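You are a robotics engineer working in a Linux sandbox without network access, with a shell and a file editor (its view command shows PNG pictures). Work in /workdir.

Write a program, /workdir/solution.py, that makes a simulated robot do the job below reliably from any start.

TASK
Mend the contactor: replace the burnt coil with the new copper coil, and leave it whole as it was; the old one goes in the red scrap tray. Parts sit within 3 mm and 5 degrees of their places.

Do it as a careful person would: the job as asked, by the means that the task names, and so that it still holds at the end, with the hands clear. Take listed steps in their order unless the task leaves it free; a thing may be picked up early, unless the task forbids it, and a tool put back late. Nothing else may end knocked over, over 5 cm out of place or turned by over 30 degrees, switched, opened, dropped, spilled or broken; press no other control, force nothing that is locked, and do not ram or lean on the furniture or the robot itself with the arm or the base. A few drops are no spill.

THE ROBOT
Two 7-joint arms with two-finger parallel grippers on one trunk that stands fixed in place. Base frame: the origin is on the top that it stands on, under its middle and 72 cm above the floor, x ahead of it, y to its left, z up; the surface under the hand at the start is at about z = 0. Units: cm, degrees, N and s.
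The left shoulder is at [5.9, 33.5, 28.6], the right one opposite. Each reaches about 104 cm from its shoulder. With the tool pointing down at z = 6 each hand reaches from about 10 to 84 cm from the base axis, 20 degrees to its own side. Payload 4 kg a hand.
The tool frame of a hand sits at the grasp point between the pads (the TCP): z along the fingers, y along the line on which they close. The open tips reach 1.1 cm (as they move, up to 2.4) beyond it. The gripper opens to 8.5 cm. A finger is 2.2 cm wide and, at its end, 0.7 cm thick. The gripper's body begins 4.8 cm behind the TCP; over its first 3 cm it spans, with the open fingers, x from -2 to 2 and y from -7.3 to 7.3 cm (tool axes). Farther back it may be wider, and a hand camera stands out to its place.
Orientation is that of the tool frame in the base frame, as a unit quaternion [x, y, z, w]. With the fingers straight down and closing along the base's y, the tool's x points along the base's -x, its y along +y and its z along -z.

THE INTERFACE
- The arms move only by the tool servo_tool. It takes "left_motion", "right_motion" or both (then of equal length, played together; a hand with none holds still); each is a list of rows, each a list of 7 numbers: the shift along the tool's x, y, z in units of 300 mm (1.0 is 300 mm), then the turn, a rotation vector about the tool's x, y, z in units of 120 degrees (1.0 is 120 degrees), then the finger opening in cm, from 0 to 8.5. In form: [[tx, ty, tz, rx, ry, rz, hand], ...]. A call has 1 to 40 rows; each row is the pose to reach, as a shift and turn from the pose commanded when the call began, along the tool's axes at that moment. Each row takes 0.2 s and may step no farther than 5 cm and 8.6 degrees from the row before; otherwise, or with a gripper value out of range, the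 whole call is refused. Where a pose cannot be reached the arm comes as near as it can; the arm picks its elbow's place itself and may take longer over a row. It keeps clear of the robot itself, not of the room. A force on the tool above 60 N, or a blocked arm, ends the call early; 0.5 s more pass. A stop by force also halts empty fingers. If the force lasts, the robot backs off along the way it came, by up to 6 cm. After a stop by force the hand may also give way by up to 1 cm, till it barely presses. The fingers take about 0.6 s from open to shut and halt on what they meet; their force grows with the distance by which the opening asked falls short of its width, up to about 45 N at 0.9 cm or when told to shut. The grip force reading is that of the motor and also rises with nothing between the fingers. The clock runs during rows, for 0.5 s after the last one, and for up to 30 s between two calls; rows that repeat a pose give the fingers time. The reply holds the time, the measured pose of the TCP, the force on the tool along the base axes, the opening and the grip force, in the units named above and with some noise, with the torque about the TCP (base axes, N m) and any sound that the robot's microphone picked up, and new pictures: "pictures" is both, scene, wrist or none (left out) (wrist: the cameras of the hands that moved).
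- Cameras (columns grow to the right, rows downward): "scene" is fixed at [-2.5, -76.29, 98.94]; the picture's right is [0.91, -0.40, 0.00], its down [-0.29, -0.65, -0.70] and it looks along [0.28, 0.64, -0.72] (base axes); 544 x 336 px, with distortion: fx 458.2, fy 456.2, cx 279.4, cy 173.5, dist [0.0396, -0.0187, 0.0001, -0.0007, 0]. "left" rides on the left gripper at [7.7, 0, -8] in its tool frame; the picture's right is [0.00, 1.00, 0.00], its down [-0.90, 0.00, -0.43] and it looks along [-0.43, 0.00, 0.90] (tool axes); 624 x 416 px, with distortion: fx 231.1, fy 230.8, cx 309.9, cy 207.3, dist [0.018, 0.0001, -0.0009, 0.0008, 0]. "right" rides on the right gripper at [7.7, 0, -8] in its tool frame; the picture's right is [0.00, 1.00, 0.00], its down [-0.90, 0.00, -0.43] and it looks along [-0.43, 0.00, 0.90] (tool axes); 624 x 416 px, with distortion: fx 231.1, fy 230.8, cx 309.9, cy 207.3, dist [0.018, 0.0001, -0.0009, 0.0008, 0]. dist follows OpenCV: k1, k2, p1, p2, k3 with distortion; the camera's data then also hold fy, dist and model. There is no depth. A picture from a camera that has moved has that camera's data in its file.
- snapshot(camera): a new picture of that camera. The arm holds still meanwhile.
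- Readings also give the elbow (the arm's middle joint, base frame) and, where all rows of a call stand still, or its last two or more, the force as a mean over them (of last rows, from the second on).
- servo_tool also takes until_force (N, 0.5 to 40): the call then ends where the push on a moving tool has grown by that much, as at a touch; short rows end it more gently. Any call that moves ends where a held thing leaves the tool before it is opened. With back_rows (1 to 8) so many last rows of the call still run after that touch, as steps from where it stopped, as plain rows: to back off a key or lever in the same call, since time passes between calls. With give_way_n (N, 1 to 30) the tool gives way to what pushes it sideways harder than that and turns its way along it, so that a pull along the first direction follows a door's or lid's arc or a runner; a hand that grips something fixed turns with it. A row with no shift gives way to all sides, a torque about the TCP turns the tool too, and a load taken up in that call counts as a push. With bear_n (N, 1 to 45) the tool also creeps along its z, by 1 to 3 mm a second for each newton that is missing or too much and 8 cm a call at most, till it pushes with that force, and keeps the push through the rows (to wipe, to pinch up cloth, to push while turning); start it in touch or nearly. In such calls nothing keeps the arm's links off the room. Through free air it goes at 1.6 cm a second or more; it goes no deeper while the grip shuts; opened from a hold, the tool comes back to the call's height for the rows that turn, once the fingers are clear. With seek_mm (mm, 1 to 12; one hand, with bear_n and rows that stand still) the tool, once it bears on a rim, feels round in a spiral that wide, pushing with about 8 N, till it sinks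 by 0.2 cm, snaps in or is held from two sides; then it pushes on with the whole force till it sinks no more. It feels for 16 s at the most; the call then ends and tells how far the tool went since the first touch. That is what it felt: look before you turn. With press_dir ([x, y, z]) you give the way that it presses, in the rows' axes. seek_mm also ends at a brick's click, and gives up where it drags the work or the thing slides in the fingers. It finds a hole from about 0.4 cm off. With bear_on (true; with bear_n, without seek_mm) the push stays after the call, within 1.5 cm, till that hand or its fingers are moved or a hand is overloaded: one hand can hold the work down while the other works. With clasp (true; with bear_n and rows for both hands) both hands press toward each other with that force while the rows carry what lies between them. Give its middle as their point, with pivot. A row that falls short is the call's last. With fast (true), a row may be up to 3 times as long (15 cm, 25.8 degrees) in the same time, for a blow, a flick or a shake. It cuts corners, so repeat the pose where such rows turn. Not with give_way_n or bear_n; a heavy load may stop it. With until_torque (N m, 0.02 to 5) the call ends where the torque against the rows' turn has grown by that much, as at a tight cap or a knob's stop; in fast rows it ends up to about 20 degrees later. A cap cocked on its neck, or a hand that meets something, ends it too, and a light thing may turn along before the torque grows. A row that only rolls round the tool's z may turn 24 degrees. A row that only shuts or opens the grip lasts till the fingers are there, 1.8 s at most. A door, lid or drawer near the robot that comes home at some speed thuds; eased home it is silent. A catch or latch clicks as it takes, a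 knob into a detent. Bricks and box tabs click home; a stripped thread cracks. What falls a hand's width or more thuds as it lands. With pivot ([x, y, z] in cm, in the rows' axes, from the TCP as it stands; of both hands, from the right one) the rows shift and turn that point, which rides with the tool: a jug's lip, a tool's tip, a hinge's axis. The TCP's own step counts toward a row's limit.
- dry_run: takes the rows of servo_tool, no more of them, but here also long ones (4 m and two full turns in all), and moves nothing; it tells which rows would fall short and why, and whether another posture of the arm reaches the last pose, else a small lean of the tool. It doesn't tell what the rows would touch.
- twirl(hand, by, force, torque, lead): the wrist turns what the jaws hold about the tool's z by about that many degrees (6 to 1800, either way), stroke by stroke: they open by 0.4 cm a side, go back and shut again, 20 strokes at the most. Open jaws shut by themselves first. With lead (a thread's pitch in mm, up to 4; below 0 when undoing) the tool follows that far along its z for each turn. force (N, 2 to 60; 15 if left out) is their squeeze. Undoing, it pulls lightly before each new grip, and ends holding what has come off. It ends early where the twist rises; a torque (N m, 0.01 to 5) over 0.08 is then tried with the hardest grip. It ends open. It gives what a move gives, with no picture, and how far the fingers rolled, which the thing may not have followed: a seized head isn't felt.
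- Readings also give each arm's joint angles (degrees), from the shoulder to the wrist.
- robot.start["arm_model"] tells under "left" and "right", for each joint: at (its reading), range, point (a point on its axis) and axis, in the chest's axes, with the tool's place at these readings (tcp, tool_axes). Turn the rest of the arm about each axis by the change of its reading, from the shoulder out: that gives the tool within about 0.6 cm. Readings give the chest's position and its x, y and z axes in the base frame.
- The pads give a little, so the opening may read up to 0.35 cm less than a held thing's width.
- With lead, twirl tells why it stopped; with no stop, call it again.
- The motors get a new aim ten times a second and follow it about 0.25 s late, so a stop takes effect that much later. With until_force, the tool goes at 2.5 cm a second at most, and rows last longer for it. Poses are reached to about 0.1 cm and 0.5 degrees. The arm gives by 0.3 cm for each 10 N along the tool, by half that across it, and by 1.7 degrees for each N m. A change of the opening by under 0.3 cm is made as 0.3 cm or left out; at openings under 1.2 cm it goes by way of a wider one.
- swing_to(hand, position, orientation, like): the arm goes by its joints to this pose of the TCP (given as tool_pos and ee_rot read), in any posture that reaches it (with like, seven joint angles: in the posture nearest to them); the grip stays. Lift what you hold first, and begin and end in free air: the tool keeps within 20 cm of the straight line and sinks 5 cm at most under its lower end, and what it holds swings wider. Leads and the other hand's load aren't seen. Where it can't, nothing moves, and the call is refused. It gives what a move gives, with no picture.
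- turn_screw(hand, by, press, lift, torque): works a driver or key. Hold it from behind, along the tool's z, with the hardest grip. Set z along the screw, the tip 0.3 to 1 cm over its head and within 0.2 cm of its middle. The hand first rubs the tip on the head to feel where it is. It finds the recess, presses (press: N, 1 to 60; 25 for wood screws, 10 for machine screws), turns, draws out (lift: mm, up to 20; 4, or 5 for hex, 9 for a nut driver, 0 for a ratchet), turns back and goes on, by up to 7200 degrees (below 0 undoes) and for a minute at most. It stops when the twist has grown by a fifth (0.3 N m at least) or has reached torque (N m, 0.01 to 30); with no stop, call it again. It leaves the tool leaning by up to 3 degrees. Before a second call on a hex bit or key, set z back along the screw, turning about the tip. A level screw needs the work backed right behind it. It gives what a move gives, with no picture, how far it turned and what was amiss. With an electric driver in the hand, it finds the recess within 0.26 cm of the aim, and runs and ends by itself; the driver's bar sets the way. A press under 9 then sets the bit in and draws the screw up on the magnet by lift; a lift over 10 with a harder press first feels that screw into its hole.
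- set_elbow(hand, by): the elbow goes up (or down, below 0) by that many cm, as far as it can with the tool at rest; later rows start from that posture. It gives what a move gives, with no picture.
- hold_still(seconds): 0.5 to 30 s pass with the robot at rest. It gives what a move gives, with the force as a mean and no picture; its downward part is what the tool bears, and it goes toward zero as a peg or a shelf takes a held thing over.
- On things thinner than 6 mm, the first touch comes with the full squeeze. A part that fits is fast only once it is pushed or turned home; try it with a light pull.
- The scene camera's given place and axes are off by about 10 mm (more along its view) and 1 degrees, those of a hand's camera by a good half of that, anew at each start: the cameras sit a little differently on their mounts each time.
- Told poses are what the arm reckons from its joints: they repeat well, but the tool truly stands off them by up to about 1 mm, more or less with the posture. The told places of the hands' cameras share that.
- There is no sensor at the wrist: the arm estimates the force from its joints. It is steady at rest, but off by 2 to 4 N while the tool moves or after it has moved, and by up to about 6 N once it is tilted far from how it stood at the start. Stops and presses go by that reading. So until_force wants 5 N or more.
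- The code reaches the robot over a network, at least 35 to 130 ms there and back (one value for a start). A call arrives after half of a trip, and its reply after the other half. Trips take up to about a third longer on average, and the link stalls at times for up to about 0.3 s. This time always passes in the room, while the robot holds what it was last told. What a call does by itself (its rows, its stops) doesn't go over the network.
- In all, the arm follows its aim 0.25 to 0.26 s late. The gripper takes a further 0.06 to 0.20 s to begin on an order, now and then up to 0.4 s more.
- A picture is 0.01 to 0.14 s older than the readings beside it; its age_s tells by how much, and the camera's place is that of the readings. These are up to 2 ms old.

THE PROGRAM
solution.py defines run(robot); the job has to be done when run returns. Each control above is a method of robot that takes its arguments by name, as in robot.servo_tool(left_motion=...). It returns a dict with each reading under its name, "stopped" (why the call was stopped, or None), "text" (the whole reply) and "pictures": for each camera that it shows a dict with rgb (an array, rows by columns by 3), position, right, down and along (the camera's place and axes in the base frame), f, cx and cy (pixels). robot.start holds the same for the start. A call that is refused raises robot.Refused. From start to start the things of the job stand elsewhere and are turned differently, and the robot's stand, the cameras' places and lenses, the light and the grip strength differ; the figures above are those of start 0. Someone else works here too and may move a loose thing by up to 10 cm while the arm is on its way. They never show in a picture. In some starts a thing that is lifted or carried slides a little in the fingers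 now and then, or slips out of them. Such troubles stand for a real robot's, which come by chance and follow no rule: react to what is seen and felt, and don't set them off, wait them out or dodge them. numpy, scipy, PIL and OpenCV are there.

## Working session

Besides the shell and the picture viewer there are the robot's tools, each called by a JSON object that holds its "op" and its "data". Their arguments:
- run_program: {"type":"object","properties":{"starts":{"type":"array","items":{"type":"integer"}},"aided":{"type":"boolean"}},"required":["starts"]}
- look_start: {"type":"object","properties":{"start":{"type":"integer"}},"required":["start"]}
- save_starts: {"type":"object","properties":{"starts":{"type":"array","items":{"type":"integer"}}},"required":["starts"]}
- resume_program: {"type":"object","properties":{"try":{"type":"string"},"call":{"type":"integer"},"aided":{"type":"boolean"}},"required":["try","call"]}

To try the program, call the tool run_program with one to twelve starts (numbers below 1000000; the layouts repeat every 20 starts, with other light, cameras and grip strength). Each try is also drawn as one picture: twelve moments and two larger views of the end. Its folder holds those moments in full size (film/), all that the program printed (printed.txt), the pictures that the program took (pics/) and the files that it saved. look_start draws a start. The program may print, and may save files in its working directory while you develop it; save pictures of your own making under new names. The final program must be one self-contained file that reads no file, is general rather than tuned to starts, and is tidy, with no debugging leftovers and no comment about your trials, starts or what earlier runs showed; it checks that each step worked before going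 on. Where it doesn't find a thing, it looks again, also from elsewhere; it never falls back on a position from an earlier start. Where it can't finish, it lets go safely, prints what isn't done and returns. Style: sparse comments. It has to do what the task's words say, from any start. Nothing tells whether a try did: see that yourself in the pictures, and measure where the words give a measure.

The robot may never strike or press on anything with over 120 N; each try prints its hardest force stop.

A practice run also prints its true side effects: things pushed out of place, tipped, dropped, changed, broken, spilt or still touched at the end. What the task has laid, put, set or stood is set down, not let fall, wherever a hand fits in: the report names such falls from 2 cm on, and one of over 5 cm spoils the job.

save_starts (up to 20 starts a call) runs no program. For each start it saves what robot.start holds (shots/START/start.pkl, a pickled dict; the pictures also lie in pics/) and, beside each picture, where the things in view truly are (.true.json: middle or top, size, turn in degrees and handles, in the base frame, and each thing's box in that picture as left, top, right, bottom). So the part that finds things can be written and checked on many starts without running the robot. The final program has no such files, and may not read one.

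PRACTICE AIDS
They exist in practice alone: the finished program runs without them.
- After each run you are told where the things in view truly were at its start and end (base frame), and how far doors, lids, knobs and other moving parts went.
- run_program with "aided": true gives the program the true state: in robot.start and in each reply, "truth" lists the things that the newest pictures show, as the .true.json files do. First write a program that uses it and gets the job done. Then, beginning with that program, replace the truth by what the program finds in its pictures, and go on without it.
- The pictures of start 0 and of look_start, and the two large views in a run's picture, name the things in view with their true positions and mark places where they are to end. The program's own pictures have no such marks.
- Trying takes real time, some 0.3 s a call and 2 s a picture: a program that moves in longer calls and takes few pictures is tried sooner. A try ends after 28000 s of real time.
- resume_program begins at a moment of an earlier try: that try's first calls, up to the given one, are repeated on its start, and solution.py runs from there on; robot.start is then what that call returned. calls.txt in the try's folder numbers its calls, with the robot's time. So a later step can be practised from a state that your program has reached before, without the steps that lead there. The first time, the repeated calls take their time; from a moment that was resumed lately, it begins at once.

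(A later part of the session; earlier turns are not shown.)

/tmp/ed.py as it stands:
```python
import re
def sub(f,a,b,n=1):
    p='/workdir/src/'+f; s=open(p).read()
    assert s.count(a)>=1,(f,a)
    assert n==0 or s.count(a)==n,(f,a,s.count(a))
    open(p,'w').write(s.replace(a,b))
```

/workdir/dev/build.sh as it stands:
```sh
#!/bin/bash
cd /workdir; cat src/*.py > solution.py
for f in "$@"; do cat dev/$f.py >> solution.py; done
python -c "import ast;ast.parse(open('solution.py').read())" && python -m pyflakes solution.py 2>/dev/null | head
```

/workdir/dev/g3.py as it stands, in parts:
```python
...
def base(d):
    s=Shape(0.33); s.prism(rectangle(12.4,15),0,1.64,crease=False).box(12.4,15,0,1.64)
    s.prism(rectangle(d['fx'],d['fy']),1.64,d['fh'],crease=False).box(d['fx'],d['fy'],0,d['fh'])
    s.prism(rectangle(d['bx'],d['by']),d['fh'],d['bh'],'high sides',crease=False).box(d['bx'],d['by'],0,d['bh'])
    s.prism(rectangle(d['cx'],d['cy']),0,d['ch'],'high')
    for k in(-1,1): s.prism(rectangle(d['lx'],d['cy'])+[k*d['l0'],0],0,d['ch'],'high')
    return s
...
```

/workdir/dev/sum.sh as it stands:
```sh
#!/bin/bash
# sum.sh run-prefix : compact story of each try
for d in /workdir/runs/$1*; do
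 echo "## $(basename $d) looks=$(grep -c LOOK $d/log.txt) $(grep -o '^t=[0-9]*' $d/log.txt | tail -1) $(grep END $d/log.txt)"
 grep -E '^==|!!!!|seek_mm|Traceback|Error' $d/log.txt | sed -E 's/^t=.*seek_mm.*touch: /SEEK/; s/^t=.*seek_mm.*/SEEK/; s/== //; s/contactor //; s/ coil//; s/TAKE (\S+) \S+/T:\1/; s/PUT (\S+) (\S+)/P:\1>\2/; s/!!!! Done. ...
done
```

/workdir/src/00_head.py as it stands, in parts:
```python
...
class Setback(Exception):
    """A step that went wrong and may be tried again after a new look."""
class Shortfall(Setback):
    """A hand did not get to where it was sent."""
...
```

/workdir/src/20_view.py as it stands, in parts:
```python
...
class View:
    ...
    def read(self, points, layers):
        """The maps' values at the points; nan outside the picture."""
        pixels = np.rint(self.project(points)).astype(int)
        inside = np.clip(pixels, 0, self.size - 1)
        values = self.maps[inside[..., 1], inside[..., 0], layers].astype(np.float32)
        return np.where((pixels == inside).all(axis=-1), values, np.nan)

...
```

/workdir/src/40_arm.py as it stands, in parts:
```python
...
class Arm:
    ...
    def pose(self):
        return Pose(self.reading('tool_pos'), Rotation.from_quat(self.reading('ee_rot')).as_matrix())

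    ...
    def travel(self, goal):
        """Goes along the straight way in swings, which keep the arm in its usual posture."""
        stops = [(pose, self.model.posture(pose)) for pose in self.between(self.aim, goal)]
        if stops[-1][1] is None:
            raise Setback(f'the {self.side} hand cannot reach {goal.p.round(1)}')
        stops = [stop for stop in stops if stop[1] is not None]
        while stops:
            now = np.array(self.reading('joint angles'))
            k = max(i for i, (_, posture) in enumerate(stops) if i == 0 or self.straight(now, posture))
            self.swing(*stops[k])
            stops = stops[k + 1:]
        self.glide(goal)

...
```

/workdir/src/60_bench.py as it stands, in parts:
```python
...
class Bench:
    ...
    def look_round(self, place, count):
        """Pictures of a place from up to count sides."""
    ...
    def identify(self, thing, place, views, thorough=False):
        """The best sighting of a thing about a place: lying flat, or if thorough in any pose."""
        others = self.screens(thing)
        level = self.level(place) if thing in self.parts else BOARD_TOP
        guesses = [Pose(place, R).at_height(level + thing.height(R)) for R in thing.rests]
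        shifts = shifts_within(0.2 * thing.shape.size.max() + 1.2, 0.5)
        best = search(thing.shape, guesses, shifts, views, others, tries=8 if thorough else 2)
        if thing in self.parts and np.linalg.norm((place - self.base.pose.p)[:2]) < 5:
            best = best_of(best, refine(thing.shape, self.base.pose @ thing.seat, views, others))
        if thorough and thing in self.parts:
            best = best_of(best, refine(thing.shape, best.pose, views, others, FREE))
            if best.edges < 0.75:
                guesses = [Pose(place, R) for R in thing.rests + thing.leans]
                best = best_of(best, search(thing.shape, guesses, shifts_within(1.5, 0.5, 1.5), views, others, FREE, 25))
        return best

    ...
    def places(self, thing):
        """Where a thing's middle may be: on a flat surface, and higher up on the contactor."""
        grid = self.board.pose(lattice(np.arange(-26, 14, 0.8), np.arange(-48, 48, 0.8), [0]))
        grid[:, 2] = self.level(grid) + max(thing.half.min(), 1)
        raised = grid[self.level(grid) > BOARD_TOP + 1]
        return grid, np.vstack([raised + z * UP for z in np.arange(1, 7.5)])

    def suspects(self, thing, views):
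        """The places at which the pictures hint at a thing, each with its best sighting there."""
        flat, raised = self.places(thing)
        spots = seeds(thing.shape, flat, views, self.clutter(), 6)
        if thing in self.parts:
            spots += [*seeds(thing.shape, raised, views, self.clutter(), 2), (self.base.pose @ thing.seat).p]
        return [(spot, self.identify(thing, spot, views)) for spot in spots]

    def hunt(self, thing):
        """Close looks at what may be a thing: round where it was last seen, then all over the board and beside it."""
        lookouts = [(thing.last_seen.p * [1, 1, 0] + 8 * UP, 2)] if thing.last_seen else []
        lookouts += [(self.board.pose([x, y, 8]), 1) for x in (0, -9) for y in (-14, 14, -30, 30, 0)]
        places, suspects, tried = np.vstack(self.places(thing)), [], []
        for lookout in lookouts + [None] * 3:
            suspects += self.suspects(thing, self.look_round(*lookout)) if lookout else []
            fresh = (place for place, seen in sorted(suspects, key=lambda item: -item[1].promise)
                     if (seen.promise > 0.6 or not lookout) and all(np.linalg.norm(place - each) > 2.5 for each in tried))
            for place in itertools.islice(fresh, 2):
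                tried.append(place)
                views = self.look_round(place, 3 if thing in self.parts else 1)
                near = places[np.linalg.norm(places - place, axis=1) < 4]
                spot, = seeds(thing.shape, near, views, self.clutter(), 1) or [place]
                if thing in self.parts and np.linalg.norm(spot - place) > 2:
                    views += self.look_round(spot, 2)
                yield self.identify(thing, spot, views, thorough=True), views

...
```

```bash
cd /workdir; cat src/25_find.py; cat src/20_view.py; cat dev/wrap.py
```

```text
# ---------------------------------------------------------------- finding things in pictures

# How far a fit may stray from its first guess: shifts in cm, turns in radians.
RESTING = np.array([10, 10, 0.003, 1e-4, 1e-4, 1])
UPRIGHT = np.array([10, 10, 10, 0.01, 0.01, 1])
FREE = np.array([10, 10, 10, 1, 1, 1])
MOUNT_SPREAD = np.array([0.5, 0.5, 0.9, 0.012, 0.012, 0.012])


def fit(shape, pose, views, others=(), spread=RESTING, reaches=(7, 5, 3, 2, 1.5), axes=np.eye(3), mount=None):
    """Moves a shape, and if given the camera's mount, till its edges lie on those in the pictures."""
    count = 12 if mount else 6
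    stiffness = np.r_[spread, MOUNT_SPREAD][:count] ** -2.0
    damping = np.tile([1, 1, 1, 4, 4, 4], 2)[:count] * (0.5 if mount else 10)
    moved = np.zeros(6)
    for reach in reaches:
        matches = [view.match(shape, pose, others, reach) for view in views]
        for _ in range(3):
            curvature = np.diag(stiffness + damping)
            pull = stiffness * np.r_[moved, mount.error if mount else []]
            for view, (index, normals, targets, strength, lengths) in zip(views, matches):
                points, camera = pose(shape.edges[index, 0]), view.camera
                miss, slope = view.misses(points, normals, targets)
                rows = np.hstack([slope @ axes, np.cross(points - pose.p, slope) @ axes, -slope @ camera.R,
                                  -np.cross(points - camera.p, slope) @ camera.R])[:, :count]
                weights = strength * np.minimum(lengths / 3, 1) / (1 + (miss / (0.3 * reach)) ** 2)
                curvature += (rows.T * weights) @ rows
                pull += rows.T @ (weights * miss)
            step = -np.linalg.solve(curvature, pull)
            moved += step[:6]
            pose = Pose(pose.p + axes @ step[:3], from_vector(axes @ step[3:6]) @ pose.R)
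            if mount:
                mount.correct(step[6:])
    return pose


class Sighting:
    """A pose, with how far the pictures bear it out; what can be seen through needs edges of its own."""

    def __init__(self, shape, pose, views, others=()):
        self.pose, self.length = pose, 1e-6
        hits, borrowed, area, coloured = 0.0, 0.0, 1e-6, 0.0
        for view in views:
            index, normals, targets, strength, lengths = view.match(shape, pose, others, 3)
            found = lengths * strength * np.exp(-view.misses(pose(shape.edges[index, 0]), normals, targets)[0] ** 2)
            hits += found.sum()
            borrowed += 0 if shape.opaque else found @ view.explained(targets, normals, others)
            self.length += lengths.sum()
            points, colours, facing = view.skin(shape, pose, others)
            facing *= shape.spacing * view.focal[0] / np.linalg.norm(points - view.camera.p, axis=1)
            coloured += facing @ view.read(points, colours)
            area += facing.sum()
        self.edges, self.colour = (hits - max(borrowed - 0.23 * self.length, 0)) / self.length, coloured / area
        self.merit = self.length * (self.edges - 0.45) + area * (self.colour - 0.4)
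        self.promise = self.edges + 0.5 * self.colour
        self.sure = bool(self.edges > 0.42 and self.colour > 0.12 and self.length > 50
                         and (self.promise > 0.67 or not shape.opaque))


def seeds(shape, places, views, clutter, count):
    """The places, off all clutter, round which the pictures show the shape's colours and crossing edges."""
    cloud = lattice(*[(-1, 0, 1)] * 3) * 0.3 * shape.size.clip(max=12)
    points = (places[:, None] + cloud).reshape(-1, 3)
    layers = np.r_[len(COLOURS) + np.arange(DIRECTIONS), np.unique(shape.colours)]
    total, weight = np.zeros((2, len(places)))
    for view in views:
        seen = view.shows(points, ())
        seen[seen] = view.shows(4 * points[seen] - 3 * view.camera.p, clutter)
        values = np.zeros((len(points), len(layers)), np.float32)
        values[seen] = view.read(points[seen, None], layers)
        seen = seen.reshape(len(places), -1).sum(axis=1)
        edges, colours = np.hsplit(values.reshape(len(places), len(cloud), -1).sum(axis=1), [DIRECTIONS])
        crossing = np.minimum(*np.hsplit(edges, 2)).mean(axis=1) / (seen + 1e-6)
        total += colours.sum(axis=1) * np.minimum(crossing / (0.06 if shape.opaque else 0.2), 1)
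        weight += seen
    score, found = total / (weight + 0.5 * len(cloud)), []
    while len(found) < count and score.max() > 0.05:
        found.append(places[score.argmax()])
        score[np.linalg.norm(places - found[-1], axis=1) < 0.3 * shape.size.max() + 1.5] = 0
    return found


def sweep(shape, pose, shifts, views, others):
    """The best of the shifted poses by the pictures' coarse maps, with its score."""
    score = np.zeros(len(shifts))
    for view in views:
        index, normals, lengths = view.outline(shape, pose, others)
        index, normals, lengths = index[::2], normals[::2], 2 * lengths[::2]
        turns = np.rint(np.arctan2(normals[:, 1], normals[:, 0]) / np.pi * DIRECTIONS).astype(int)
        points, colours, facing = view.skin(shape, pose, others)
        values = view.read(np.vstack([pose(shape.edges[index, 0]), points]) + shifts[:, None],
                           np.r_[len(COLOURS) + turns % DIRECTIONS, colours])
        score += np.nan_to_num(values - 0.4) @ np.r_[lengths, facing * lengths.sum() / (facing.sum() + 1e-6)]
    return score.max(), pose + shifts[score.argmax()]


def refine(shape, pose, views, others=(), spread=RESTING, **options):
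    return Sighting(shape, fit(shape, pose, views, others, spread, **options), views, others)


def best_of(*sightings):
    return max(sightings, key=lambda sighting: sighting.merit)


def search(shape, guesses, shifts, views, others=(), spread=RESTING, tries=6, **options):
    """The best sighting that the guessed poses lead to."""
    ranked = sorted((sweep(shape, guess, shifts, views, others) for guess in guesses), key=lambda item: -item[0])
    return best_of(*(refine(shape, pose, views, others, spread, **options) for _, pose in ranked[:tries]))


def shifts_within(across, step=0.4, up=0.0):
    ticks, heights = (step * np.arange(-round(span / step), round(span / step) + 1) for span in (across, up))
    return lattice(ticks, ticks, heights)


# ---------------------------------------------------------------- pictures

DIRECTIONS = 8


def blocked(points, eye, shape, pose):
    """Which of the points a thing hides from the eye."""
    back = pose.inverse()
    start = back(points)[:, None]
    ray = back(eye) - start
    ray[np.abs(ray) < 1e-9] = 1e-9
    a, b = (shape.boxes[:, 0] + 0.025 - start) / ray, (shape.boxes[:, 1] - 0.025 - start) / ray
    enter, leave = np.minimum(a, b).max(axis=2), np.maximum(a, b).min(axis=2)
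    return ((enter < leave) & (leave > 0) & (enter < 1)).any(axis=1)


def sample(image, pixels):
    grid = pixels.astype(np.float32).reshape(len(pixels), -1, 2)
    return cv2.remap(image, grid, None, cv2.INTER_LINEAR, borderMode=cv2.BORDER_REPLICATE)


def edge_strength(slope, brightness):
    return np.clip((slope / np.sqrt(np.maximum(brightness, 0) + 4) - 0.16) / 0.7, 0, 1)


class Mount:
    """How a camera truly sits, as a shift and a turn from its told place."""

    def __init__(self):
        self.error = np.zeros(6)
        self.pose = Pose()

    def correct(self, step):
        self.error = self.error + step
        self.pose = Pose(self.error[:3], from_vector(self.error[3:]))


class View:
    """An undistorted picture from a hand's camera."""

    def __init__(self, picture, mount, tool, gap):
        self.mount, self.fingers = mount, (gripper(gap), tool)
        axes = np.column_stack([picture[name] for name in ('right', 'down', 'along')])
        self.told = Pose(picture['position'], Rotation.from_matrix(axes).as_matrix())
        self.focal = np.array([picture['f'], picture.get('fy', picture['f'])])
        self.centre = np.array([picture['cx'], picture['cy']])
        self.size = np.array(picture['rgb'].shape[1::-1])
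        lens = np.vstack([np.column_stack([np.diag(self.focal), self.centre]), [0, 0, 1]])
        warp = cv2.initUndistortRectifyMap(lens, np.array(picture.get('dist', [0.0] * 5), float), None, lens,
                                           tuple(map(int, self.size)), cv2.CV_32FC1)
        rgb = cv2.remap(picture['rgb'].astype(np.float32), *warp, cv2.INTER_CUBIC, borderMode=cv2.BORDER_REPLICATE)
        self.rgb = np.maximum(cv2.GaussianBlur(rgb, (0, 0), 0.6), 0)
        self.tones = self.rgb @ np.array([[1 / 3, 1.5, 0], [1 / 3, -1.5, 1.2], [1 / 3, 0, -1.2]], np.float32)

    @property
    def camera(self):
        return self.told @ self.mount.pose

    def maps(self):
        """Per pixel: how well it fits each colour, and how near an edge of each direction runs."""
        logs = np.log(cv2.GaussianBlur(self.rgb, (0, 0), 0.8) + 6)
        tint = logs @ np.array([[1, 0, 0], [-1, 1, 1], [0, -1, 0]], np.float32)
        wooden = (np.abs(tint - WOOD) < [0.12, 0.16, 0.8]).all(axis=2)
        tint -= np.median(tint[wooden], axis=0) if wooden.sum() > 2000 else WOOD
        odds = np.dstack([(1 + (((tint - mean) / spread) ** 2).sum(axis=2) / 8) ** -5.5
                          for mean, spread in np.array(list(TINTS.values()), np.float32)])
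        shares = np.array([[colour in names for colour in COLOURS] for names in TINTS], np.float32)
        colours = odds / (odds.sum(axis=2, keepdims=True) + 1e-4) @ shares
        dx, dy = (cv2.Sobel(self.tones, -1, *order, scale=1 / 8) for order in ((1, 0), (0, 1)))
        xx, xy, yy = (dx * dx).sum(axis=2), (dx * dy).sum(axis=2), (dy * dy).sum(axis=2)
        strength = edge_strength(np.sqrt(xx + yy), self.tones[..., 0])
        angle = np.arctan2(2 * xy, xx - yy) / 2
        edges = np.dstack([strength * np.cos(angle - k * np.pi / DIRECTIONS) ** 8 for k in range(DIRECTIONS)])
        edges = cv2.GaussianBlur(cv2.dilate(edges, np.ones((3, 3))), (0, 0), 1.5)
        return np.dstack([colours, edges]).astype(np.float16)

    def project(self, points):
        camera = self.camera
        local = (points - camera.p) @ camera.R
        return local[..., :2] / np.maximum(local[..., 2:], 0.1) * self.focal + self.centre

    def read(self, points, layers):
        """The maps' values at the points; nan outside the picture."""
        pixels = np.rint(self.project(points)).astype(int)
        inside = np.clip(pixels, 0, self.size - 1)
        values = self.maps[inside[..., 1], inside[..., 0], layers].astype(np.float32)
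        return np.where((pixels == inside).all(axis=-1), values, np.nan)

    def shows(self, points, things):
        pixels = self.project(points)
        seen = ((pixels > 4) & (pixels < self.size - 5)).all(axis=-1)
        for shape, pose in [*things, self.fingers]:
            seen[seen] = ~blocked(points[seen], self.camera.p, shape, pose)
        return seen

    def outline(self, shape, pose, others):
        """The visible edge samples: their numbers, their normals in the picture and their lengths."""
        points = pose(shape.edges[:, 0])
        facing = np.einsum('nfk,nk->nf', shape.edges[:, 2:] @ pose.R.T, self.camera.p - points) > 0
        index = np.flatnonzero(facing.any(axis=1) & (shape.creases | ~facing.all(axis=1)))
        index = index[self.shows(points[index], [(shape, pose)] * shape.opaque + list(others))]
        along = self.project(points[index] + shape.edges[index, 1] @ pose.R.T) - self.project(points[index])
        return index, unit(along)[:, ::-1] * [1, -1], np.linalg.norm(along, axis=1)

    def skin(self, shape, pose, others):
        """The visible skin samples: their places, their colours and how squarely they are seen."""
        points, normals = pose(shape.skin[:, 0]), shape.skin[:, 1] @ pose.R.T
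        facing = np.where(normals.any(axis=1), (normals * unit(self.camera.p - points)).sum(axis=1), 1)
        seen = facing > 0.1
        seen[seen] = self.shows(points[seen], [(shape, pose)] * shape.opaque + list(others))
        return points[seen], shape.colours[seen], facing[seen]

    def match(self, shape, pose, others, reach):
        """For the visible edge samples, the likeliest edges of the picture within reach pixels."""
        index, normals, lengths = self.outline(shape, pose, others)
        pixels = self.project(pose(shape.edges[index, 0]))
        if not len(index):
            return index, normals, pixels, lengths, lengths
        steps = np.arange(-reach - 1, reach + 1.01, 0.5)
        lines = pixels[:, None] + steps[:, None] * normals[:, None]
        along = (normals[:, ::-1] * [1, -1])[:, None]
        profile = sum(sample(self.tones, lines + side * along) for side in (-1, 0, 1)) / 3
        slope = np.linalg.norm(profile[:, 2:] - profile[:, :-2], axis=2)
        before, peak, after = slope[:, :-2], slope[:, 1:-1], slope[:, 2:]
        merit = np.sqrt(peak) * ((peak >= before) & (peak > after)) / (1 + 2 * (steps[2:-2] / reach) ** 2)
        best = np.arange(len(index)), merit.argmax(axis=1)
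        bend = np.minimum(before[best] + after[best] - 2 * peak[best], -1e-6)
        offset = steps[2:-2][best[1]] + np.clip(0.25 * (before[best] - after[best]) / bend, -0.25, 0.25)
        strength = edge_strength(peak[best], profile[:, 2:-2, 0][best]) * (merit[best] > 0)
        return index, normals, pixels + offset[:, None] * normals, strength, lengths

    def explained(self, pixels, normals, things):
        """Which of the picture's edges belong to the things."""
        taken = np.zeros(len(pixels), bool)
        for thing in things:
            shape, pose = thing
            index, across, lengths = self.outline(shape, pose, [other for other in things if other is not thing])
            offsets = pixels[:, None] - self.project(pose(shape.edges[index, 0]))
            taken |= ((np.abs((offsets * across).sum(axis=2)) < 1.5) & (np.abs(normals @ across.T) > 0.7)
                      & (np.linalg.norm(offsets, axis=2) < lengths / 2 + 1.3)).any(axis=1)
        return taken

    def misses(self, points, normals, targets):
        """Distances of the points from their edges in pixels, and how a shift changes them."""
        camera = self.camera
        local = (points - camera.p) @ camera.R
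        scaled = normals * self.focal / local[:, 2:]
        slopes = np.column_stack([scaled, -(scaled * local[:, :2]).sum(axis=1) / local[:, 2]])
        return ((self.project(points) - targets) * normals).sum(axis=1), slopes @ camera.R.T


# ======================= DEV WRAPPER =======================
import pickle, builtins, time as _time, traceback, warnings
warnings.simplefilter("ignore")
np.set_printoptions(suppress=True,precision=2,linewidth=200)
MAXLOOK=200; KNOWN={}; N=[0]; LAST=[None]; T0=_time.process_time()
NAMES={'head':'contactor head','spring':'return spring','burnt coil':'burnt coil','new coil':'new copper coil','contactor base':'contactor base','scrap tray':'red scrap tray'}
def log(*a): open('log.txt','a').write(' '.join(map(str,a))+'\n')
def print(*a):
    log('!!!!',*a); builtins.print(*a)
def ypr(R): return Rotation.from_matrix(R).as_euler('ZYX',degrees=True).round(1)
def _truth(r):
    for x in r.get('truth') or []:
        if 'centre' in x and x['name'] in NAMES.values():
            k=(x['centre'],x['yaw'],x['tilt'])
            if KNOWN.get(x['name'])!=k: log('      TRUTH',x['name'],*k)
            KNOWN[x['name']]=k
_call=Arm.call
def call(s,control,goal=None,**a):
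    try: return _call(s,control,goal,**a)
    finally:
        r=s.reply
        if r is not LAST[0]:
            LAST[0]=r
            ex=[l for l in r['text'].split('\n') if not l.startswith(('left','right','chest','clock','stops so'))]
            o={k:v for k,v in a.items() if k in('until_force','bear_n','seek_mm','bear_on')}
            if control!='snapshot':
                log('t=%.0f cpu=%.0f'%(r['clock'],_time.process_time()-T0),s.side[0],control[:5],o or '','p',s.pose.p,'ypr',ypr(s.pose.R@DOWN),'err',(s.pose.p-goal.p) if goal else '','F',s.reading('contact_force'),'gap',s.gap,'elb',s.reading('elbow')[2],ex or '')
            _truth(r)
        else: log('REFUSED?',control,traceback.format_exc()[-300:])
Arm.call=call
_look=Arm.look
BENCH=[None]; SNAP=[None]
def look(s):
    v=_look(s); N[0]+=1; v.n=N[0]; b=BENCH[0]
    log('   LOOK',N[0],s.side)
    if N[0]>MAXLOOK: raise SystemExit('too many looks')
    pickle.dump(dict(pic=SNAP[0]['pictures'][s.side],tcp=(s.pose.p,s.pose.R),truth=SNAP[0].get('truth'),gap=s.gap,side=s.side,mount=s.mount.error,
        known={t.name:(t.pose.p,t.pose.R) for t in b.things+[b.board] if t.pose},load=s.load and s.load.name),open('%03d.pkl'%N[0],'wb'))
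    return v
Arm.look=look
_init=Bench.__init__
def init(s,robot): _init(s,robot); BENCH[0]=s
Bench.__init__=init
def vs(t):
    if not t.pose: return 'lost'
    k=KNOWN.get(NAMES.get(t.name))
    return '%s ypr %s'%(t.pose.p,ypr(t.pose.R))+(' d %s'%(t.pose.p-k[0]) if k else '')
_best=best_of; SEEN=[None]
def best_of(*a): SEEN[0]=_best(*a); return SEEN[0]
_refine=refine; REF=[]
def refine(*a,**k): r=_refine(*a,**k); REF.append(r); return r
def sg(s): return 'e%.2f c%.2f L%.0f'%(s.edges,s.colour,s.length) if s else '-'
def wrap(cls,name,pre=None,post=None):
    f=getattr(cls,name)
    def g(s,*a,**k):
        if pre: pre(s,*a,**k)
        n=len(REF); SEEN[0]=None; r=None
        try: r=f(s,*a,**k); return r
        finally:
            if post: post(s,r,REF[n:],*a,**k)
    setattr(cls,name,g)
wrap(Bench,'confirm',post=lambda s,r,R,t,v,*a:log('   confirm',t.name,r,sg(SEEN[0]),vs(t)))
wrap(Bench,'inspect',post=lambda s,r,R,t,v:log('   inspect',t.name,sg(R[0]),R[0].pose.p,ypr(R[0].pose.R)))
wrap(Bench,'identify',post=lambda s,r,R,t,p,*a,**k:log('   identify',t.name,p,sg(r),r and r.pose.p,r and ypr(r.pose.R)))
wrap(Bench,'check_load',post=lambda s,r,R,v:log('   load',s.arm.load.name,sg(R[0]),'slid',sg(SEEN[0]),'ok',r,'askew',s.arm.askew,'in hand',s.arm.in_hand.p,np.degrees(to_vector(s.arm.in_hand.R@s.arm.load.twin_near(s.arm.hold.grip.tool.inverse(),s.arm.in_hand.R).R.T)),vs(s.arm.load)))
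wrap(Bench,'find',pre=lambda s,t,*a:log('== FIND',t.name),post=lambda s,r,R,t,*a:log('   found',t.name,vs(t)))
wrap(Bench,'review',pre=lambda s:log('== REVIEW'))
wrap(Bench,'calibrate',post=lambda s,r,R,a,p:log('   mount',a.side,a.mount.error[:3],np.degrees(a.mount.error[3:]),r and r[0].p))
wrap(Planner,'hold_for',post=lambda s,r,R,p,g:r and log('   hold',p.name,r.arm.side,r.grip.width,r.grip.square,r.opening,ypr((p.pose@r.grip.tool).R@DOWN)))
wrap(Repair,'take',pre=lambda s,p,g:log('== TAKE',p.name,g[0].kind))
wrap(Repair,'put',pre=lambda s,p,g:log('== PUT',p.name,g[0].kind))
wrap(Repair,'pull_off',pre=lambda s,a,p:log('== PULL',p.name))
_run=run
def run(robot):
    _truth(robot.start)
    _snap=robot.snapshot
    def snap(**k):
        SNAP[0]=_snap(**k); _truth(SNAP[0])
        if not N[0]: log('snapkeys',list(SNAP[0]),SNAP[0].get('text'))
        return SNAP[0]
    robot.snapshot=snap
    try: _run(robot)
    except Exception: log(traceback.format_exc()); raise
    log('END cpu %.0f'%(_time.process_time()-T0))
_lettering=lettering
def lettering(pose,view):
    r=_lettering(pose,view); p=BENCH[0].print
    if p is not None: log('   letters %.2f flipped %.2f'%(r@p,r[::-1]@p))
    return r
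```

```bash
cd /workdir; cat > /tmp/e.py <<'E'
exec(open('/tmp/ed.py').read())
sub('60_bench.py',"np.linalg.norm((place - self.base.pose.p)[:2]) < 5:","np.linalg.norm((place - self.base.pose.p)[:2]) < (5 if thorough else 0.1):")
sub('60_bench.py','''        places, suspects, tried = np.vstack(self.places(thing)), [], []
        for lookout in lookouts + [None] * 3:
            suspects += self.suspects(thing, self.look_round(*lookout)) if lookout else []
            fresh = (place for place, seen in sorted(suspects, key=lambda item: -item[1].promise)
                     if (seen.promise > 0.6 or not lookout) and all(np.linalg.norm(place - each) > 2.5 for each in tried))
''','''        places, suspects, tried = np.vstack(self.places(thing)), [], []
        for k, lookout in enumerate(lookouts + [None] * 5):
            suspects += self.suspects(thing, self.look_round(*lookout)) if lookout else []
            least = 0 if not lookout else 0.75 if k else 0.6
            fresh = (place for place, seen in sorted(suspects, key=lambda item: -item[1].promise)
                     if seen.promise > least and all(np.linalg.norm(place - each) > 2.5 for each in tried))
''')
sub('40_arm.py',"raise Setback(f'the {self.side} hand cannot reach","raise Shortfall(f'the {self.side} hand cannot reach")
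E
python3 /tmp/e.py; grep -n "FIND spring" runs/024_start301/log.txt | head; n=$(grep -n "FIND spring" runs/024_start301/log.txt | head -1 | cut -d: -f1); sed -n "$n,\$p" runs/024_start301/log.txt | grep identify | awk '{print}' | sed 's/  */ /g' | awk '{for(i=1;i<=NF;i++) if($i ~ /^e-?[0-9]\./){e=substr($i,2); c=substr($(i+1),2); p=e+0.5*c; if(p>0.72) print p, $0}}' | cut -c1-110 | head -40
```

```text
242:== FIND spring
651:== FIND spring
0.75  identify spring [31.35 6.63 3.54] e0.27 c0.96 L480 [35.19 5.07 7.16] [ 4.6 -0.4 0.1]
0.75  identify spring [38.55 3.42 3.54] e0.27 c0.96 L480 [35.19 5.07 7.16] [ 4.6 -0.4 0.1]
0.75  identify spring [32.15 4.23 3.54] e0.27 c0.96 L480 [35.19 5.07 7.16] [ 4.6 -0.4 0.1]
0.75  identify spring [33.75 6.63 3.54] e0.27 c0.96 L480 [35.19 5.07 7.16] [ 4.6 -0.4 0.1]
0.75  identify spring [38.55 6.62 3.54] e0.27 c0.96 L480 [35.19 5.07 7.16] [ 4.6 -0.4 0.1]
0.75  identify spring [32.15 6.63 7.54] e0.27 c0.96 L480 [35.19 5.07 7.16] [ 4.6 -0.4 0.1]
0.75  identify spring [31.35 6.63 4.54] e0.27 c0.96 L480 [35.19 5.07 7.16] [ 4.6 -0.4 0.1]
0.75  identify spring [35.2 4.99 7.16] e0.27 c0.96 L480 [35.19 5.07 7.16] [ 4.6 -0.4 0.1]
0.78  identify spring [29.75 3.43 4.54] e0.54 c0.48 L396 [29.83 4.59 2.26] [53.5 78.2 52.7]
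0.795  identify spring [36.95 5.82 3.54] e0.32 c0.95 L918 [35.3 4.92 7.06] [-1.6 -3.8 0.7]
0.835  identify spring [37.75 8.22 3.54] e0.35 c0.97 L190 [35.11 4.67 7.16] [12.7 -0.4 0.1]
0.835  identify spring [37.75 5.82 3.54] e0.35 c0.97 L190 [35.11 4.67 7.16] [12.7 -0.4 0.1]
0.835  identify spring [36.15 3.43 6.54] e0.35 c0.97 L190 [35.11 4.67 7.16] [12.7 -0.4 0.1]
0.835  identify spring [35.2 4.99 7.16] e0.35 c0.97 L190 [35.11 4.67 7.16] [12.7 -0.4 0.1]
0.76  identify spring [36.95 5.02 4.54] e0.30 c0.92 L1119 [35.34 4.78 7.31] [-7.6 -2.6 -2.5]
0.745  identify spring [36.15 3.43 6.54] e0.27 c0.95 L473 [35.48 4.93 7.1 ] [ 7.6 -4.6 -5.4]
0.755  identify spring [32.15 3.43 3.54] e0.29 c0.93 L189 [35.09 5.09 7.16] [-3.7 -0.4 0.1]
0.795  identify spring [30.55 6.63 3.54] e0.50 c0.59 L135 [30.04 4.92 3.9 ] [ 74.4 -90. 92.1]
0.755  identify spring [38.55 3.42 3.54] e0.29 c0.93 L189 [35.09 5.09 7.16] [-3.7 -0.4 0.1]
0.75  identify spring [29.75 8.23 5.54] e0.41 c0.68 L133 [29.86 6.66 3.9 ] [-75.4 -90. 85.4]
0.735  identify spring [31.35 5.83 6.54] e0.40 c0.67 L131 [29.9 6.67 3.9 ] [-77.5 -90. 86.7]
0.755  identify spring [35.2 4.99 7.16] e0.29 c0.93 L189 [35.09 5.09 7.16] [-3.7 -0.4 0.1]
0.795  identify spring [33.75 3.43 4.54] e0.38 c0.83 L490 [35.36 4.79 7.12] [19.9 -0.3 -7.9]
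0.74  identify spring [31.35 3.43 5.54] e0.27 c0.94 L897 [35.07 4.95 7.16] [13.3 -0.4 0.1]
0.895  identify spring [37.75 8.22 3.54] e0.44 c0.91 L133 [35.24 4.79 7.16] [-14.5 -0.4 0.1]
1.225  identify spring [39.36 13.02 1.9 ] e0.75 c0.95 L8 [37.35 12.42 2.26] [-46.6 -90. 90. ]
0.895  identify spring [36.15 3.43 7.54] e0.44 c0.91 L133 [35.24 4.79 7.16] [-14.5 -0.4 0.1]
0.895  identify spring [35.2 4.99 7.16] e0.44 c0.91 L133 [35.24 4.79 7.16] [-14.5 -0.4 0.1]
0.8  identify spring [29.75 7.43 4.54] e0.52 c0.56 L258 [29.79 5.62 2.4 ] [-42.5 77.7 -44.3]
0.785  identify spring [37.74 1.82 3.54] e0.37 c0.83 L85 [35.19 5.01 7.16] [ 1.9 -0.4 0.1]
0.8  identify spring [39.35 6.62 3.54] e0.80 c0.00 L25 [37.95 4.73 3.9 ] [ 0.9 -90. 88.7]
0.785  identify spring [36.16 9.83 9.54] e0.37 c0.83 L85 [35.19 5.01 7.16] [ 1.9 -0.4 0.1]
0.785  identify spring [35.2 4.99 7.16] e0.37 c0.83 L85 [35.19 5.01 7.16] [ 1.9 -0.4 0.1]
0.77  identify spring [33.75 6.63 9.54] e0.30 c0.94 L903 [34.52 5.26 8.61] [-132.7 12.4 2.2]
0.74  identify spring [32.95 2.63 3.54] e0.25 c0.98 L175 [35. 4.99 7.16] [30.6 -0.4 0.1]
0.74  identify spring [34.55 6.63 3.54] e0.25 c0.98 L175 [35. 4.99 7.16] [30.6 -0.4 0.1]
0.74  identify spring [38.55 5.02 3.54] e0.25 c0.98 L175 [35. 4.99 7.16] [30.6 -0.4 0.1]
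0.74  identify spring [37.75 7.42 3.54] e0.25 c0.98 L175 [35. 4.99 7.16] [30.6 -0.4 0.1]
0.74  identify spring [33.75 3.43 4.54] e0.25 c0.98 L175 [35. 4.99 7.16] [30.6 -0.4 0.1]
0.74  identify spring [35.2 4.99 7.16] e0.25 c0.98 L175 [35. 4.99 7.16] [30.6 -0.4 0.1]
```

```bash
cd /workdir; cat > /tmp/e.py <<'E'
exec(open('/tmp/ed.py').read())
sub('60_bench.py','''        return [(spot, self.identify(thing, spot, views)) for spot in spots]
''','''        sightings = ((spot, self.identify(thing, spot, views)) for spot in spots)
        return [(spot, seen) for spot, seen in sightings if seen.length > 40]
''')
E
python3 /tmp/e.py; dev/build.sh wrap; python3 -c "import ast;ast.parse(open('solution.py').read())"
```

```text
(no output)
```

{"op": "run_program", "data": {"starts": [113,3,216,14,207,312,313,314,315,316,317,318], "aided": true}}

```text
start 113: the program ran to its end; ended at 463 s after 248 calls; force stops 0; side effects: none; picture: runs/025_start113/film.png
truly, at the start (base frame, cm): new copper coil middle [34.4, 24.9, 2.5], turned 136.0 degrees; contactor head middle [25.3, 0.0, 8.0], turned -90.0 degrees; red scrap tray top [27.8, -25.0, 1.3], turned -90.0 degrees; contactor leaflet middle [50.4, 6.4, 13.3], turned -89.0 degrees; red scrap tray middle [27.8, -25.0, 2.0], turned -90.0 degrees; contactor base middle [25.3, 0.0, 3.3], turned -90.0 degrees; repair kit board middle [25.8, 0.0, 0.5], turned -90.0 degrees
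truly, at the end (base frame, cm): contactor head middle [25.3, 0.0, 8.0], turned -90.0 degrees; burnt coil middle [27.8, -25.0, 2.9], turned -90.0 degrees; red scrap tray top [27.8, -25.0, 1.3], turned -90.0 degrees; red scrap tray middle [27.8, -25.0, 2.0], turned -90.0 degrees
Setback: the new coil is not where it was.
Done: the new coil is in, the contactor is closed and the burnt coil is in the scrap tray.

start 3: the program ran to its end; ended at 364 s after 196 calls; force stops 0; side effects: none; picture: runs/025_start3/film.png
truly, at the start (base frame, cm): new copper coil middle [27.2, 18.5, 2.5], turned -50.0 degrees; contactor head middle [30.3, 5.0, 8.0], turned -90.0 degrees; red scrap tray top [32.8, -20.0, 1.3], turned -90.0 degrees; contactor leaflet middle [57.3, -2.4, 13.3], turned -90.0 degrees; red scrap tray middle [32.8, -20.0, 2.0], turned -90.0 degrees; contactor base middle [30.3, 5.0, 3.3], turned -90.0 degrees; repair kit board middle [30.8, 5.0, 0.5], turned -90.0 degrees; blue strap link middle [50.0, 23.5, 71.5], turned -90.0 degrees
truly, at the end (base frame, cm): contactor head middle [30.3, 5.0, 8.0], turned -90.0 degrees; burnt coil middle [32.9, -20.0, 2.9], turned -90.0 degrees; red scrap tray top [32.8, -20.0, 1.3], turned -90.0 degrees; red scrap tray middle [32.8, -20.0, 2.0], turned -90.0 degrees
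Done: the new coil is in, the contactor is closed and the burnt coil is in the scrap tray.

start 216: the program ran to its end; ended at 596 s after 307 calls; force stops 0; side effects: none; picture: runs/025_start216/film.png
truly, at the start (base frame, cm): new copper coil middle [24.0, 25.7, 2.5], turned 101.0 degrees; contactor head middle [30.3, 5.0, 8.0], turned -90.0 degrees; red scrap tray top [32.8, -20.0, 1.3], turned -90.0 degrees; red scrap tray middle [32.8, -20.0, 2.0], turned -90.0 degrees; contactor leaflet middle [55.3, 12.4, 13.3], turned -90.0 degrees; contactor base middle [30.3, 5.0, 3.3], turned -90.0 degrees; repair kit board middle [30.8, 5.0, 0.5], turned -90.0 degrees
truly, at the end (base frame, cm): contactor head middle [30.3, 5.0, 8.0], turned -90.0 degrees; burnt coil middle [32.8, -20.0, 2.9], turned -90.0 degrees; red scrap tray top [32.8, -20.0, 1.3], turned -90.0 degrees; red scrap tray middle [32.8, -20.0, 2.0], turned -90.0 degrees
Setback: the new coil slipped out of the fingers.
Setback: the new coil is not where it was.
Done: the new coil is in, the contactor is closed and the burnt coil is in the scrap tray.

start 14: the program ran to its end; ended at 468 s after 261 calls; force stops 0; side effects: none; picture: runs/025_start14/film.png
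truly, at the start (base frame, cm): new copper coil middle [29.4, 22.1, 2.5], turned -62.0 degrees; contactor head middle [35.3, 10.0, 8.0], turned -90.0 degrees; red scrap tray top [37.8, -15.0, 1.3], turned -90.0 degrees; contactor leaflet middle [61.2, 10.8, 13.3], turned -87.0 degrees; red scrap tray middle [37.8, -15.0, 2.0], turned -90.0 degrees; contactor base middle [35.3, 10.0, 3.3], turned -90.0 degrees; repair kit board middle [35.8, 10.0, 0.5], turned -90.0 degrees
truly, at the end (base frame, cm): contactor head middle [35.3, 10.0, 8.0], turned -90.0 degrees; burnt coil middle [37.8, -15.0, 2.9], turned -90.0 degrees; red scrap tray top [37.8, -15.0, 1.3], turned -90.0 degrees
Setback: the spring is not where it was.
Done: the new coil is in, the contactor is closed and the burnt coil is in the scrap tray.

start 207: the program ran to its end; ended at 579 s after 297 calls; force stops 0; side effects: none; picture: runs/025_start207/film.png
truly, at the start (base frame, cm): new copper coil middle [30.4, 30.9, 2.5], turned 139.0 degrees; contactor head middle [30.3, 10.0, 8.0], turned -90.0 degrees; red scrap tray top [32.8, -15.0, 1.3], turned -90.0 degrees; contactor leaflet middle [55.9, 0.0, 13.3], turned -90.0 degrees; red scrap tray middle [32.8, -15.0, 2.0], turned -90.0 degrees; contactor base middle [30.3, 10.0, 3.3], turned -90.0 degrees; repair kit board middle [30.8, 10.0, 0.5], turned -90.0 degrees
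truly, at the end (base frame, cm): contactor head middle [30.3, 10.0, 8.0], turned -90.0 degrees; burnt coil middle [32.8, -15.0, 2.9], turned -90.0 degrees; red scrap tray top [32.8, -15.0, 1.3], turned -90.0 degrees
Setback: the head slipped out of the fingers.
Setback: the new coil slipped out of the fingers.
Done: the new coil is in, the contactor is closed and the burnt coil is in the scrap tray.

start 312: the program ran to its end; ended at 400 s after 208 calls; force stops 0; side effects: none; picture: runs/025_start312/film.png
truly, at the start (base frame, cm): new copper coil middle [24.6, 32.8, 2.5], turned -66.0 degrees; contactor head middle [25.3, 15.0, 8.0], turned -90.0 degrees; red scrap tray top [27.8, -10.0, 1.3], turned -90.0 degrees; contactor leaflet middle [51.9, 16.3, 13.3], turned -93.0 degrees; contactor base middle [25.3, 15.0, 3.3], turned -90.0 degrees; repair kit board middle [25.8, 15.0, 0.5], turned -90.0 degrees; red scrap tray middle [27.8, -10.0, 2.0], turned -90.0 degrees
truly, at the end (base frame, cm): contactor head middle [25.3, 15.0, 8.0], turned -90.0 degrees; burnt coil middle [27.8, -10.0, 2.9], turned -90.0 degrees; red scrap tray top [27.8, -10.0, 1.3], turned -90.0 degrees
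Done: the new coil is in, the contactor is closed and the burnt coil is in the scrap tray.

start 313: the program ran to its end; ended at 492 s after 266 calls; force stops 0; side effects: none; picture: runs/025_start313/film.png
truly, at the start (base frame, cm): new copper coil middle [34.4, 24.9, 2.5], turned 136.0 degrees; contactor head middle [25.3, 0.0, 8.0], turned -90.0 degrees; red scrap tray top [27.8, -25.0, 1.3], turned -90.0 degrees; contactor leaflet middle [50.4, 6.4, 13.3], turned -89.0 degrees; red scrap tray middle [27.8, -25.0, 2.0], turned -90.0 degrees; contactor base middle [25.3, 0.0, 3.3], turned -90.0 degrees; repair kit board middle [25.8, 0.0, 0.5], turned -90.0 degrees
truly, at the end (base frame, cm): return spring middle [25.2, 0.0, 7.2], turned -89.0 degrees; contactor head middle [25.3, 0.0, 8.0], turned -90.0 degrees; burnt coil middle [27.7, -25.0, 2.9], turned -90.0 degrees; red scrap tray top [27.8, -25.0, 1.3], turned -90.0 degrees; red scrap tray middle [27.8, -25.0, 2.0], turned -90.0 degrees
Setback: the new coil is not where it was.
Done: the new coil is in, the contactor is closed and the burnt coil is in the scrap tray.

start 314: the program ran to its end; ended at 349 s after 190 calls; force stops 0; side effects: none; picture: runs/025_start314/film.png
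truly, at the start (base frame, cm): new copper coil middle [29.4, 22.1, 2.5], turned -62.0 degrees; contactor head middle [35.3, 10.0, 8.0], turned -90.0 degrees; red scrap tray top [37.8, -15.0, 1.3], turned -90.0 degrees; red scrap tray middle [37.8, -15.0, 2.0], turned -90.0 degrees; contactor leaflet middle [61.2, 10.8, 13.3], turned -87.0 degrees; contactor base middle [35.3, 10.0, 3.3], turned -90.0 degrees; repair kit board middle [35.8, 10.0, 0.5], turned -90.0 degrees
truly, at the end (base frame, cm): contactor head middle [35.3, 10.0, 8.0], turned -90.0 degrees; burnt coil middle [37.9, -15.0, 2.9], turned -90.0 degrees; red scrap tray top [37.8, -15.0, 1.3], turned -90.0 degrees
Done: the new coil is in, the contactor is closed and the burnt coil is in the scrap tray.

start 315: the program ran to its end; ended at 433 s after 226 calls; force stops 0; side effects: none; picture: runs/025_start315/film.png
truly, at the start (base frame, cm): new copper coil middle [36.5, 27.9, 2.5], turned -158.0 degrees; contactor head middle [35.3, 15.0, 8.0], turned -90.0 degrees; red scrap tray top [37.8, -10.0, 1.3], turned -90.0 degrees; red scrap tray middle [37.8, -10.0, 2.0], turned -90.0 degrees; contactor leaflet middle [60.8, 12.2, 13.3], turned -90.0 degrees; contactor base middle [35.3, 15.0, 3.3], turned -90.0 degrees; repair kit board middle [35.8, 15.0, 0.5], turned -90.0 degrees
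truly, at the end (base frame, cm): contactor head middle [35.3, 15.0, 8.0], turned -90.0 degrees; burnt coil middle [37.8, -9.9, 2.9], turned -90.0 degrees; red scrap tray top [37.8, -10.0, 1.3], turned -90.0 degrees
Setback: the head is not where it was.
Done: the new coil is in, the contactor is closed and the burnt coil is in the scrap tray.

start 316: the program ran to its end; ended at 353 s after 200 calls; force stops 0; side effects: none; picture: runs/025_start316/film.png
truly, at the start (base frame, cm): new copper coil middle [24.0, 25.7, 2.5], turned 101.0 degrees; contactor head middle [30.3, 5.0, 8.0], turned -90.0 degrees; red scrap tray top [32.8, -20.0, 1.3], turned -90.0 degrees; red scrap tray middle [32.8, -20.0, 2.0], turned -90.0 degrees; contactor leaflet middle [55.3, 12.4, 13.3], turned -90.0 degrees; contactor base middle [30.3, 5.0, 3.3], turned -90.0 degrees; repair kit board middle [30.8, 5.0, 0.5], turned -90.0 degrees
truly, at the end (base frame, cm): contactor head middle [30.3, 5.1, 8.0], turned -90.0 degrees; burnt coil middle [32.8, -20.1, 2.9], turned -90.0 degrees; red scrap tray top [32.8, -20.0, 1.3], turned -90.0 degrees; red scrap tray middle [32.8, -20.0, 2.0], turned -90.0 degrees
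Done: the new coil is in, the contactor is closed and the burnt coil is in the scrap tray.

start 317: the program ran to its end; ended at 345 s after 189 calls; force stops 0; side effects: none; picture: runs/025_start317/film.png
truly, at the start (base frame, cm): new copper coil middle [30.5, 19.0, 2.5], turned -4.0 degrees; contactor head middle [30.3, 5.0, 8.0], turned -90.0 degrees; contactor leaflet middle [56.6, 9.9, 13.3], turned -90.0 degrees; red scrap tray middle [32.8, -20.0, 2.0], turned -90.0 degrees; contactor base middle [30.3, 5.0, 3.3], turned -90.0 degrees; repair kit board middle [30.8, 5.0, 0.5], turned -90.0 degrees
truly, at the end (base frame, cm): contactor head middle [30.3, 5.0, 8.0], turned -90.0 degrees; burnt coil middle [32.9, -20.1, 2.9], turned -90.0 degrees; red scrap tray top [32.8, -20.0, 1.3], turned -90.0 degrees; red scrap tray middle [32.8, -20.0, 2.0], turned -90.0 degrees
Done: the new coil is in, the contactor is closed and the burnt coil is in the scrap tray.

start 318: the program ran to its end; ended at 831 s after 465 calls; force stops 0; side effects: none; picture: runs/025_start318/film.png
truly, at the start (base frame, cm): new copper coil middle [27.1, 19.0, 2.5], turned -109.0 degrees; contactor head middle [30.3, 0.0, 8.0], turned -90.0 degrees; red scrap tray top [32.8, -25.0, 1.3], turned -90.0 degrees; contactor leaflet middle [56.8, -3.0, 13.3], turned -92.0 degrees; red scrap tray middle [32.8, -25.0, 2.0], turned -90.0 degrees; contactor base middle [30.3, 0.0, 3.3], turned -90.0 degrees; repair kit board middle [30.8, 0.0, 0.5], turned -90.0 degrees
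truly, at the end (base frame, cm): contactor head middle [30.3, 0.0, 8.0], turned -90.0 degrees; burnt coil middle [32.8, -25.0, 2.9], turned -90.0 degrees; red scrap tray top [32.8, -25.0, 1.3], turned -90.0 degrees; red scrap tray middle [32.8, -25.0, 2.0], turned -90.0 degrees
Setback: the head slipped out of the fingers.
Setback: the new coil slipped out of the fingers.
Setback: the new coil slipped out of the fingers.
Setback: the new coil slipped out of the fingers.
Setback: the new coil slipped out of the fingers.
Done: the new coil is in, the contactor is closed and the burnt coil is in the scrap tray.
```

```bash
cd /workdir; dev/sum.sh 025; grep -l -E "leant|blocked" runs/025*/log.txt; grep -h -E "leant|blocked" runs/025*/log.txt | cut -c1-250 | head
```

```text
## 025_start113 looks=58 t=463 END cpu 59
FIND scrap tray FIND new T:head PULL head P:head>aside T:spring P:spring>aside T:burnt P:burnt>scrap T:new !!!! Setback: the new is not where it was. REVIEW FIND new T:new P:new>seat T:spring P:spring>seat SEEK[0.03, 0.3, -0.63]', 'stopped in row 7 (left hand): it sank and bears again, or is held from two sides; the commanded pose is now the measured one'] T:head P:head>seat REVIEW DONE 

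## 025_start14 looks=66 t=468 END cpu 63
FIND scrap tray FIND new T:head PULL head P:head>aside T:spring P:spring>aside T:burnt P:burnt>scrap T:new P:new>seat T:spring !!!! Setback: the spring is not where it was. REVIEW FIND spring T:spring P:spring>seat T:head P:head>seat P:head>aside P:head>aside T:head P:head>seat REVIEW DONE 

## 025_start207 looks=74 t=579 END cpu 106
FIND scrap tray FIND new T:head PULL head P:head>aside !!!! Setback: the head slipped out of the fingers. REVIEW FIND head T:head P:head>aside T:spring P:spring>aside T:burnt P:burnt>scrap T:new !!!! Setback: the new slipped out of the fingers. REVIEW FIND new T:new P:new>seat T:spring P:spring>seat T:head P:head>seat REVIEW DONE 

## 025_start216 looks=72 t=596 END cpu 104
FIND scrap tray FIND new T:head PULL head P:head>aside T:spring P:spring>aside T:burnt P:burnt>scrap T:new P:new>seat !!!! Setback: the new slipped out of the fingers. REVIEW FIND new T:new !!!! Setback: the new is not where it was. REVIEW FIND new T:new P:new>seat T:spring P:spring>seat T:head P:head>seat REVIEW DONE 

## 025_start3 looks=46 t=364 END cpu 49
FIND scrap tray FIND new T:head PULL head P:head>aside T:spring P:spring>aside T:burnt P:burnt>scrap T:new P:new>seat T:spring P:spring>seat T:head P:head>seat REVIEW DONE 

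## 025_start312 looks=46 t=400 END cpu 52
FIND scrap tray FIND new T:head PULL head P:head>aside T:spring P:spring>aside T:burnt P:burnt>scrap T:new P:new>seat T:spring P:spring>seat T:head P:head>seat REVIEW DONE 

## 025_start313 looks=60 t=492 END cpu 60
FIND scrap tray FIND new T:head PULL head P:head>aside T:spring P:spring>aside T:burnt P:burnt>scrap T:new !!!! Setback: the new is not where it was. REVIEW FIND new T:new P:new>seat T:spring P:spring>seat T:head P:head>seat REVIEW DONE 

## 025_start314 looks=46 t=349 END cpu 50
FIND scrap tray FIND new T:head PULL head P:head>aside T:spring P:spring>aside T:burnt P:burnt>scrap T:new P:new>seat T:spring P:spring>seat SEEK[-0.16, -0.06, -0.56]', 'stopped in row 7 (left hand): it sank and bears again, or is held from two sides; the commanded pose is now the measured one'] T:head P:head>seat REVIEW DONE 

## 025_start315 looks=57 t=432 END cpu 60
FIND scrap tray FIND new T:head PULL head P:head>aside T:spring P:spring>aside T:burnt P:burnt>scrap T:new P:new>seat T:spring P:spring>seat T:head !!!! Setback: the head is not where it was. REVIEW FIND head T:head P:head>seat REVIEW DONE 

## 025_start316 looks=46 t=353 END cpu 50
FIND scrap tray FIND new T:head PULL head P:head>aside T:spring P:spring>aside T:burnt P:burnt>scrap T:new P:new>seat T:spring P:spring>seat T:head P:head>seat REVIEW DONE 

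## 025_start317 looks=46 t=345 END cpu 49
FIND scrap tray FIND new T:head PULL head P:head>aside T:spring P:spring>aside T:burnt P:burnt>scrap T:new P:new>seat T:spring P:spring>seat T:head P:head>seat REVIEW DONE 

## 025_start318 looks=113 t=830 END cpu 104
FIND scrap tray FIND new T:head PULL head P:head>aside !!!! Setback: the head slipped out of the fingers. REVIEW FIND head T:spring P:spring>aside T:burnt P:burnt>scrap T:new P:new>seat !!!! Setback: the new slipped out of the fingers. REVIEW FIND new T:new P:new>seat T:new P:new>seat !!!! Setback: the new slipped out of the fingers. REVIEW FIND new T:new !!!! Setback: the new slipped out of the fingers. REVIEW FIND new T:new !!!! Setback: the new slipped out of the fingers. REVIEW FIND new T:new P:new>seat T:spring P:spring>seat T:head P:head>seat REVIEW DONE 
```

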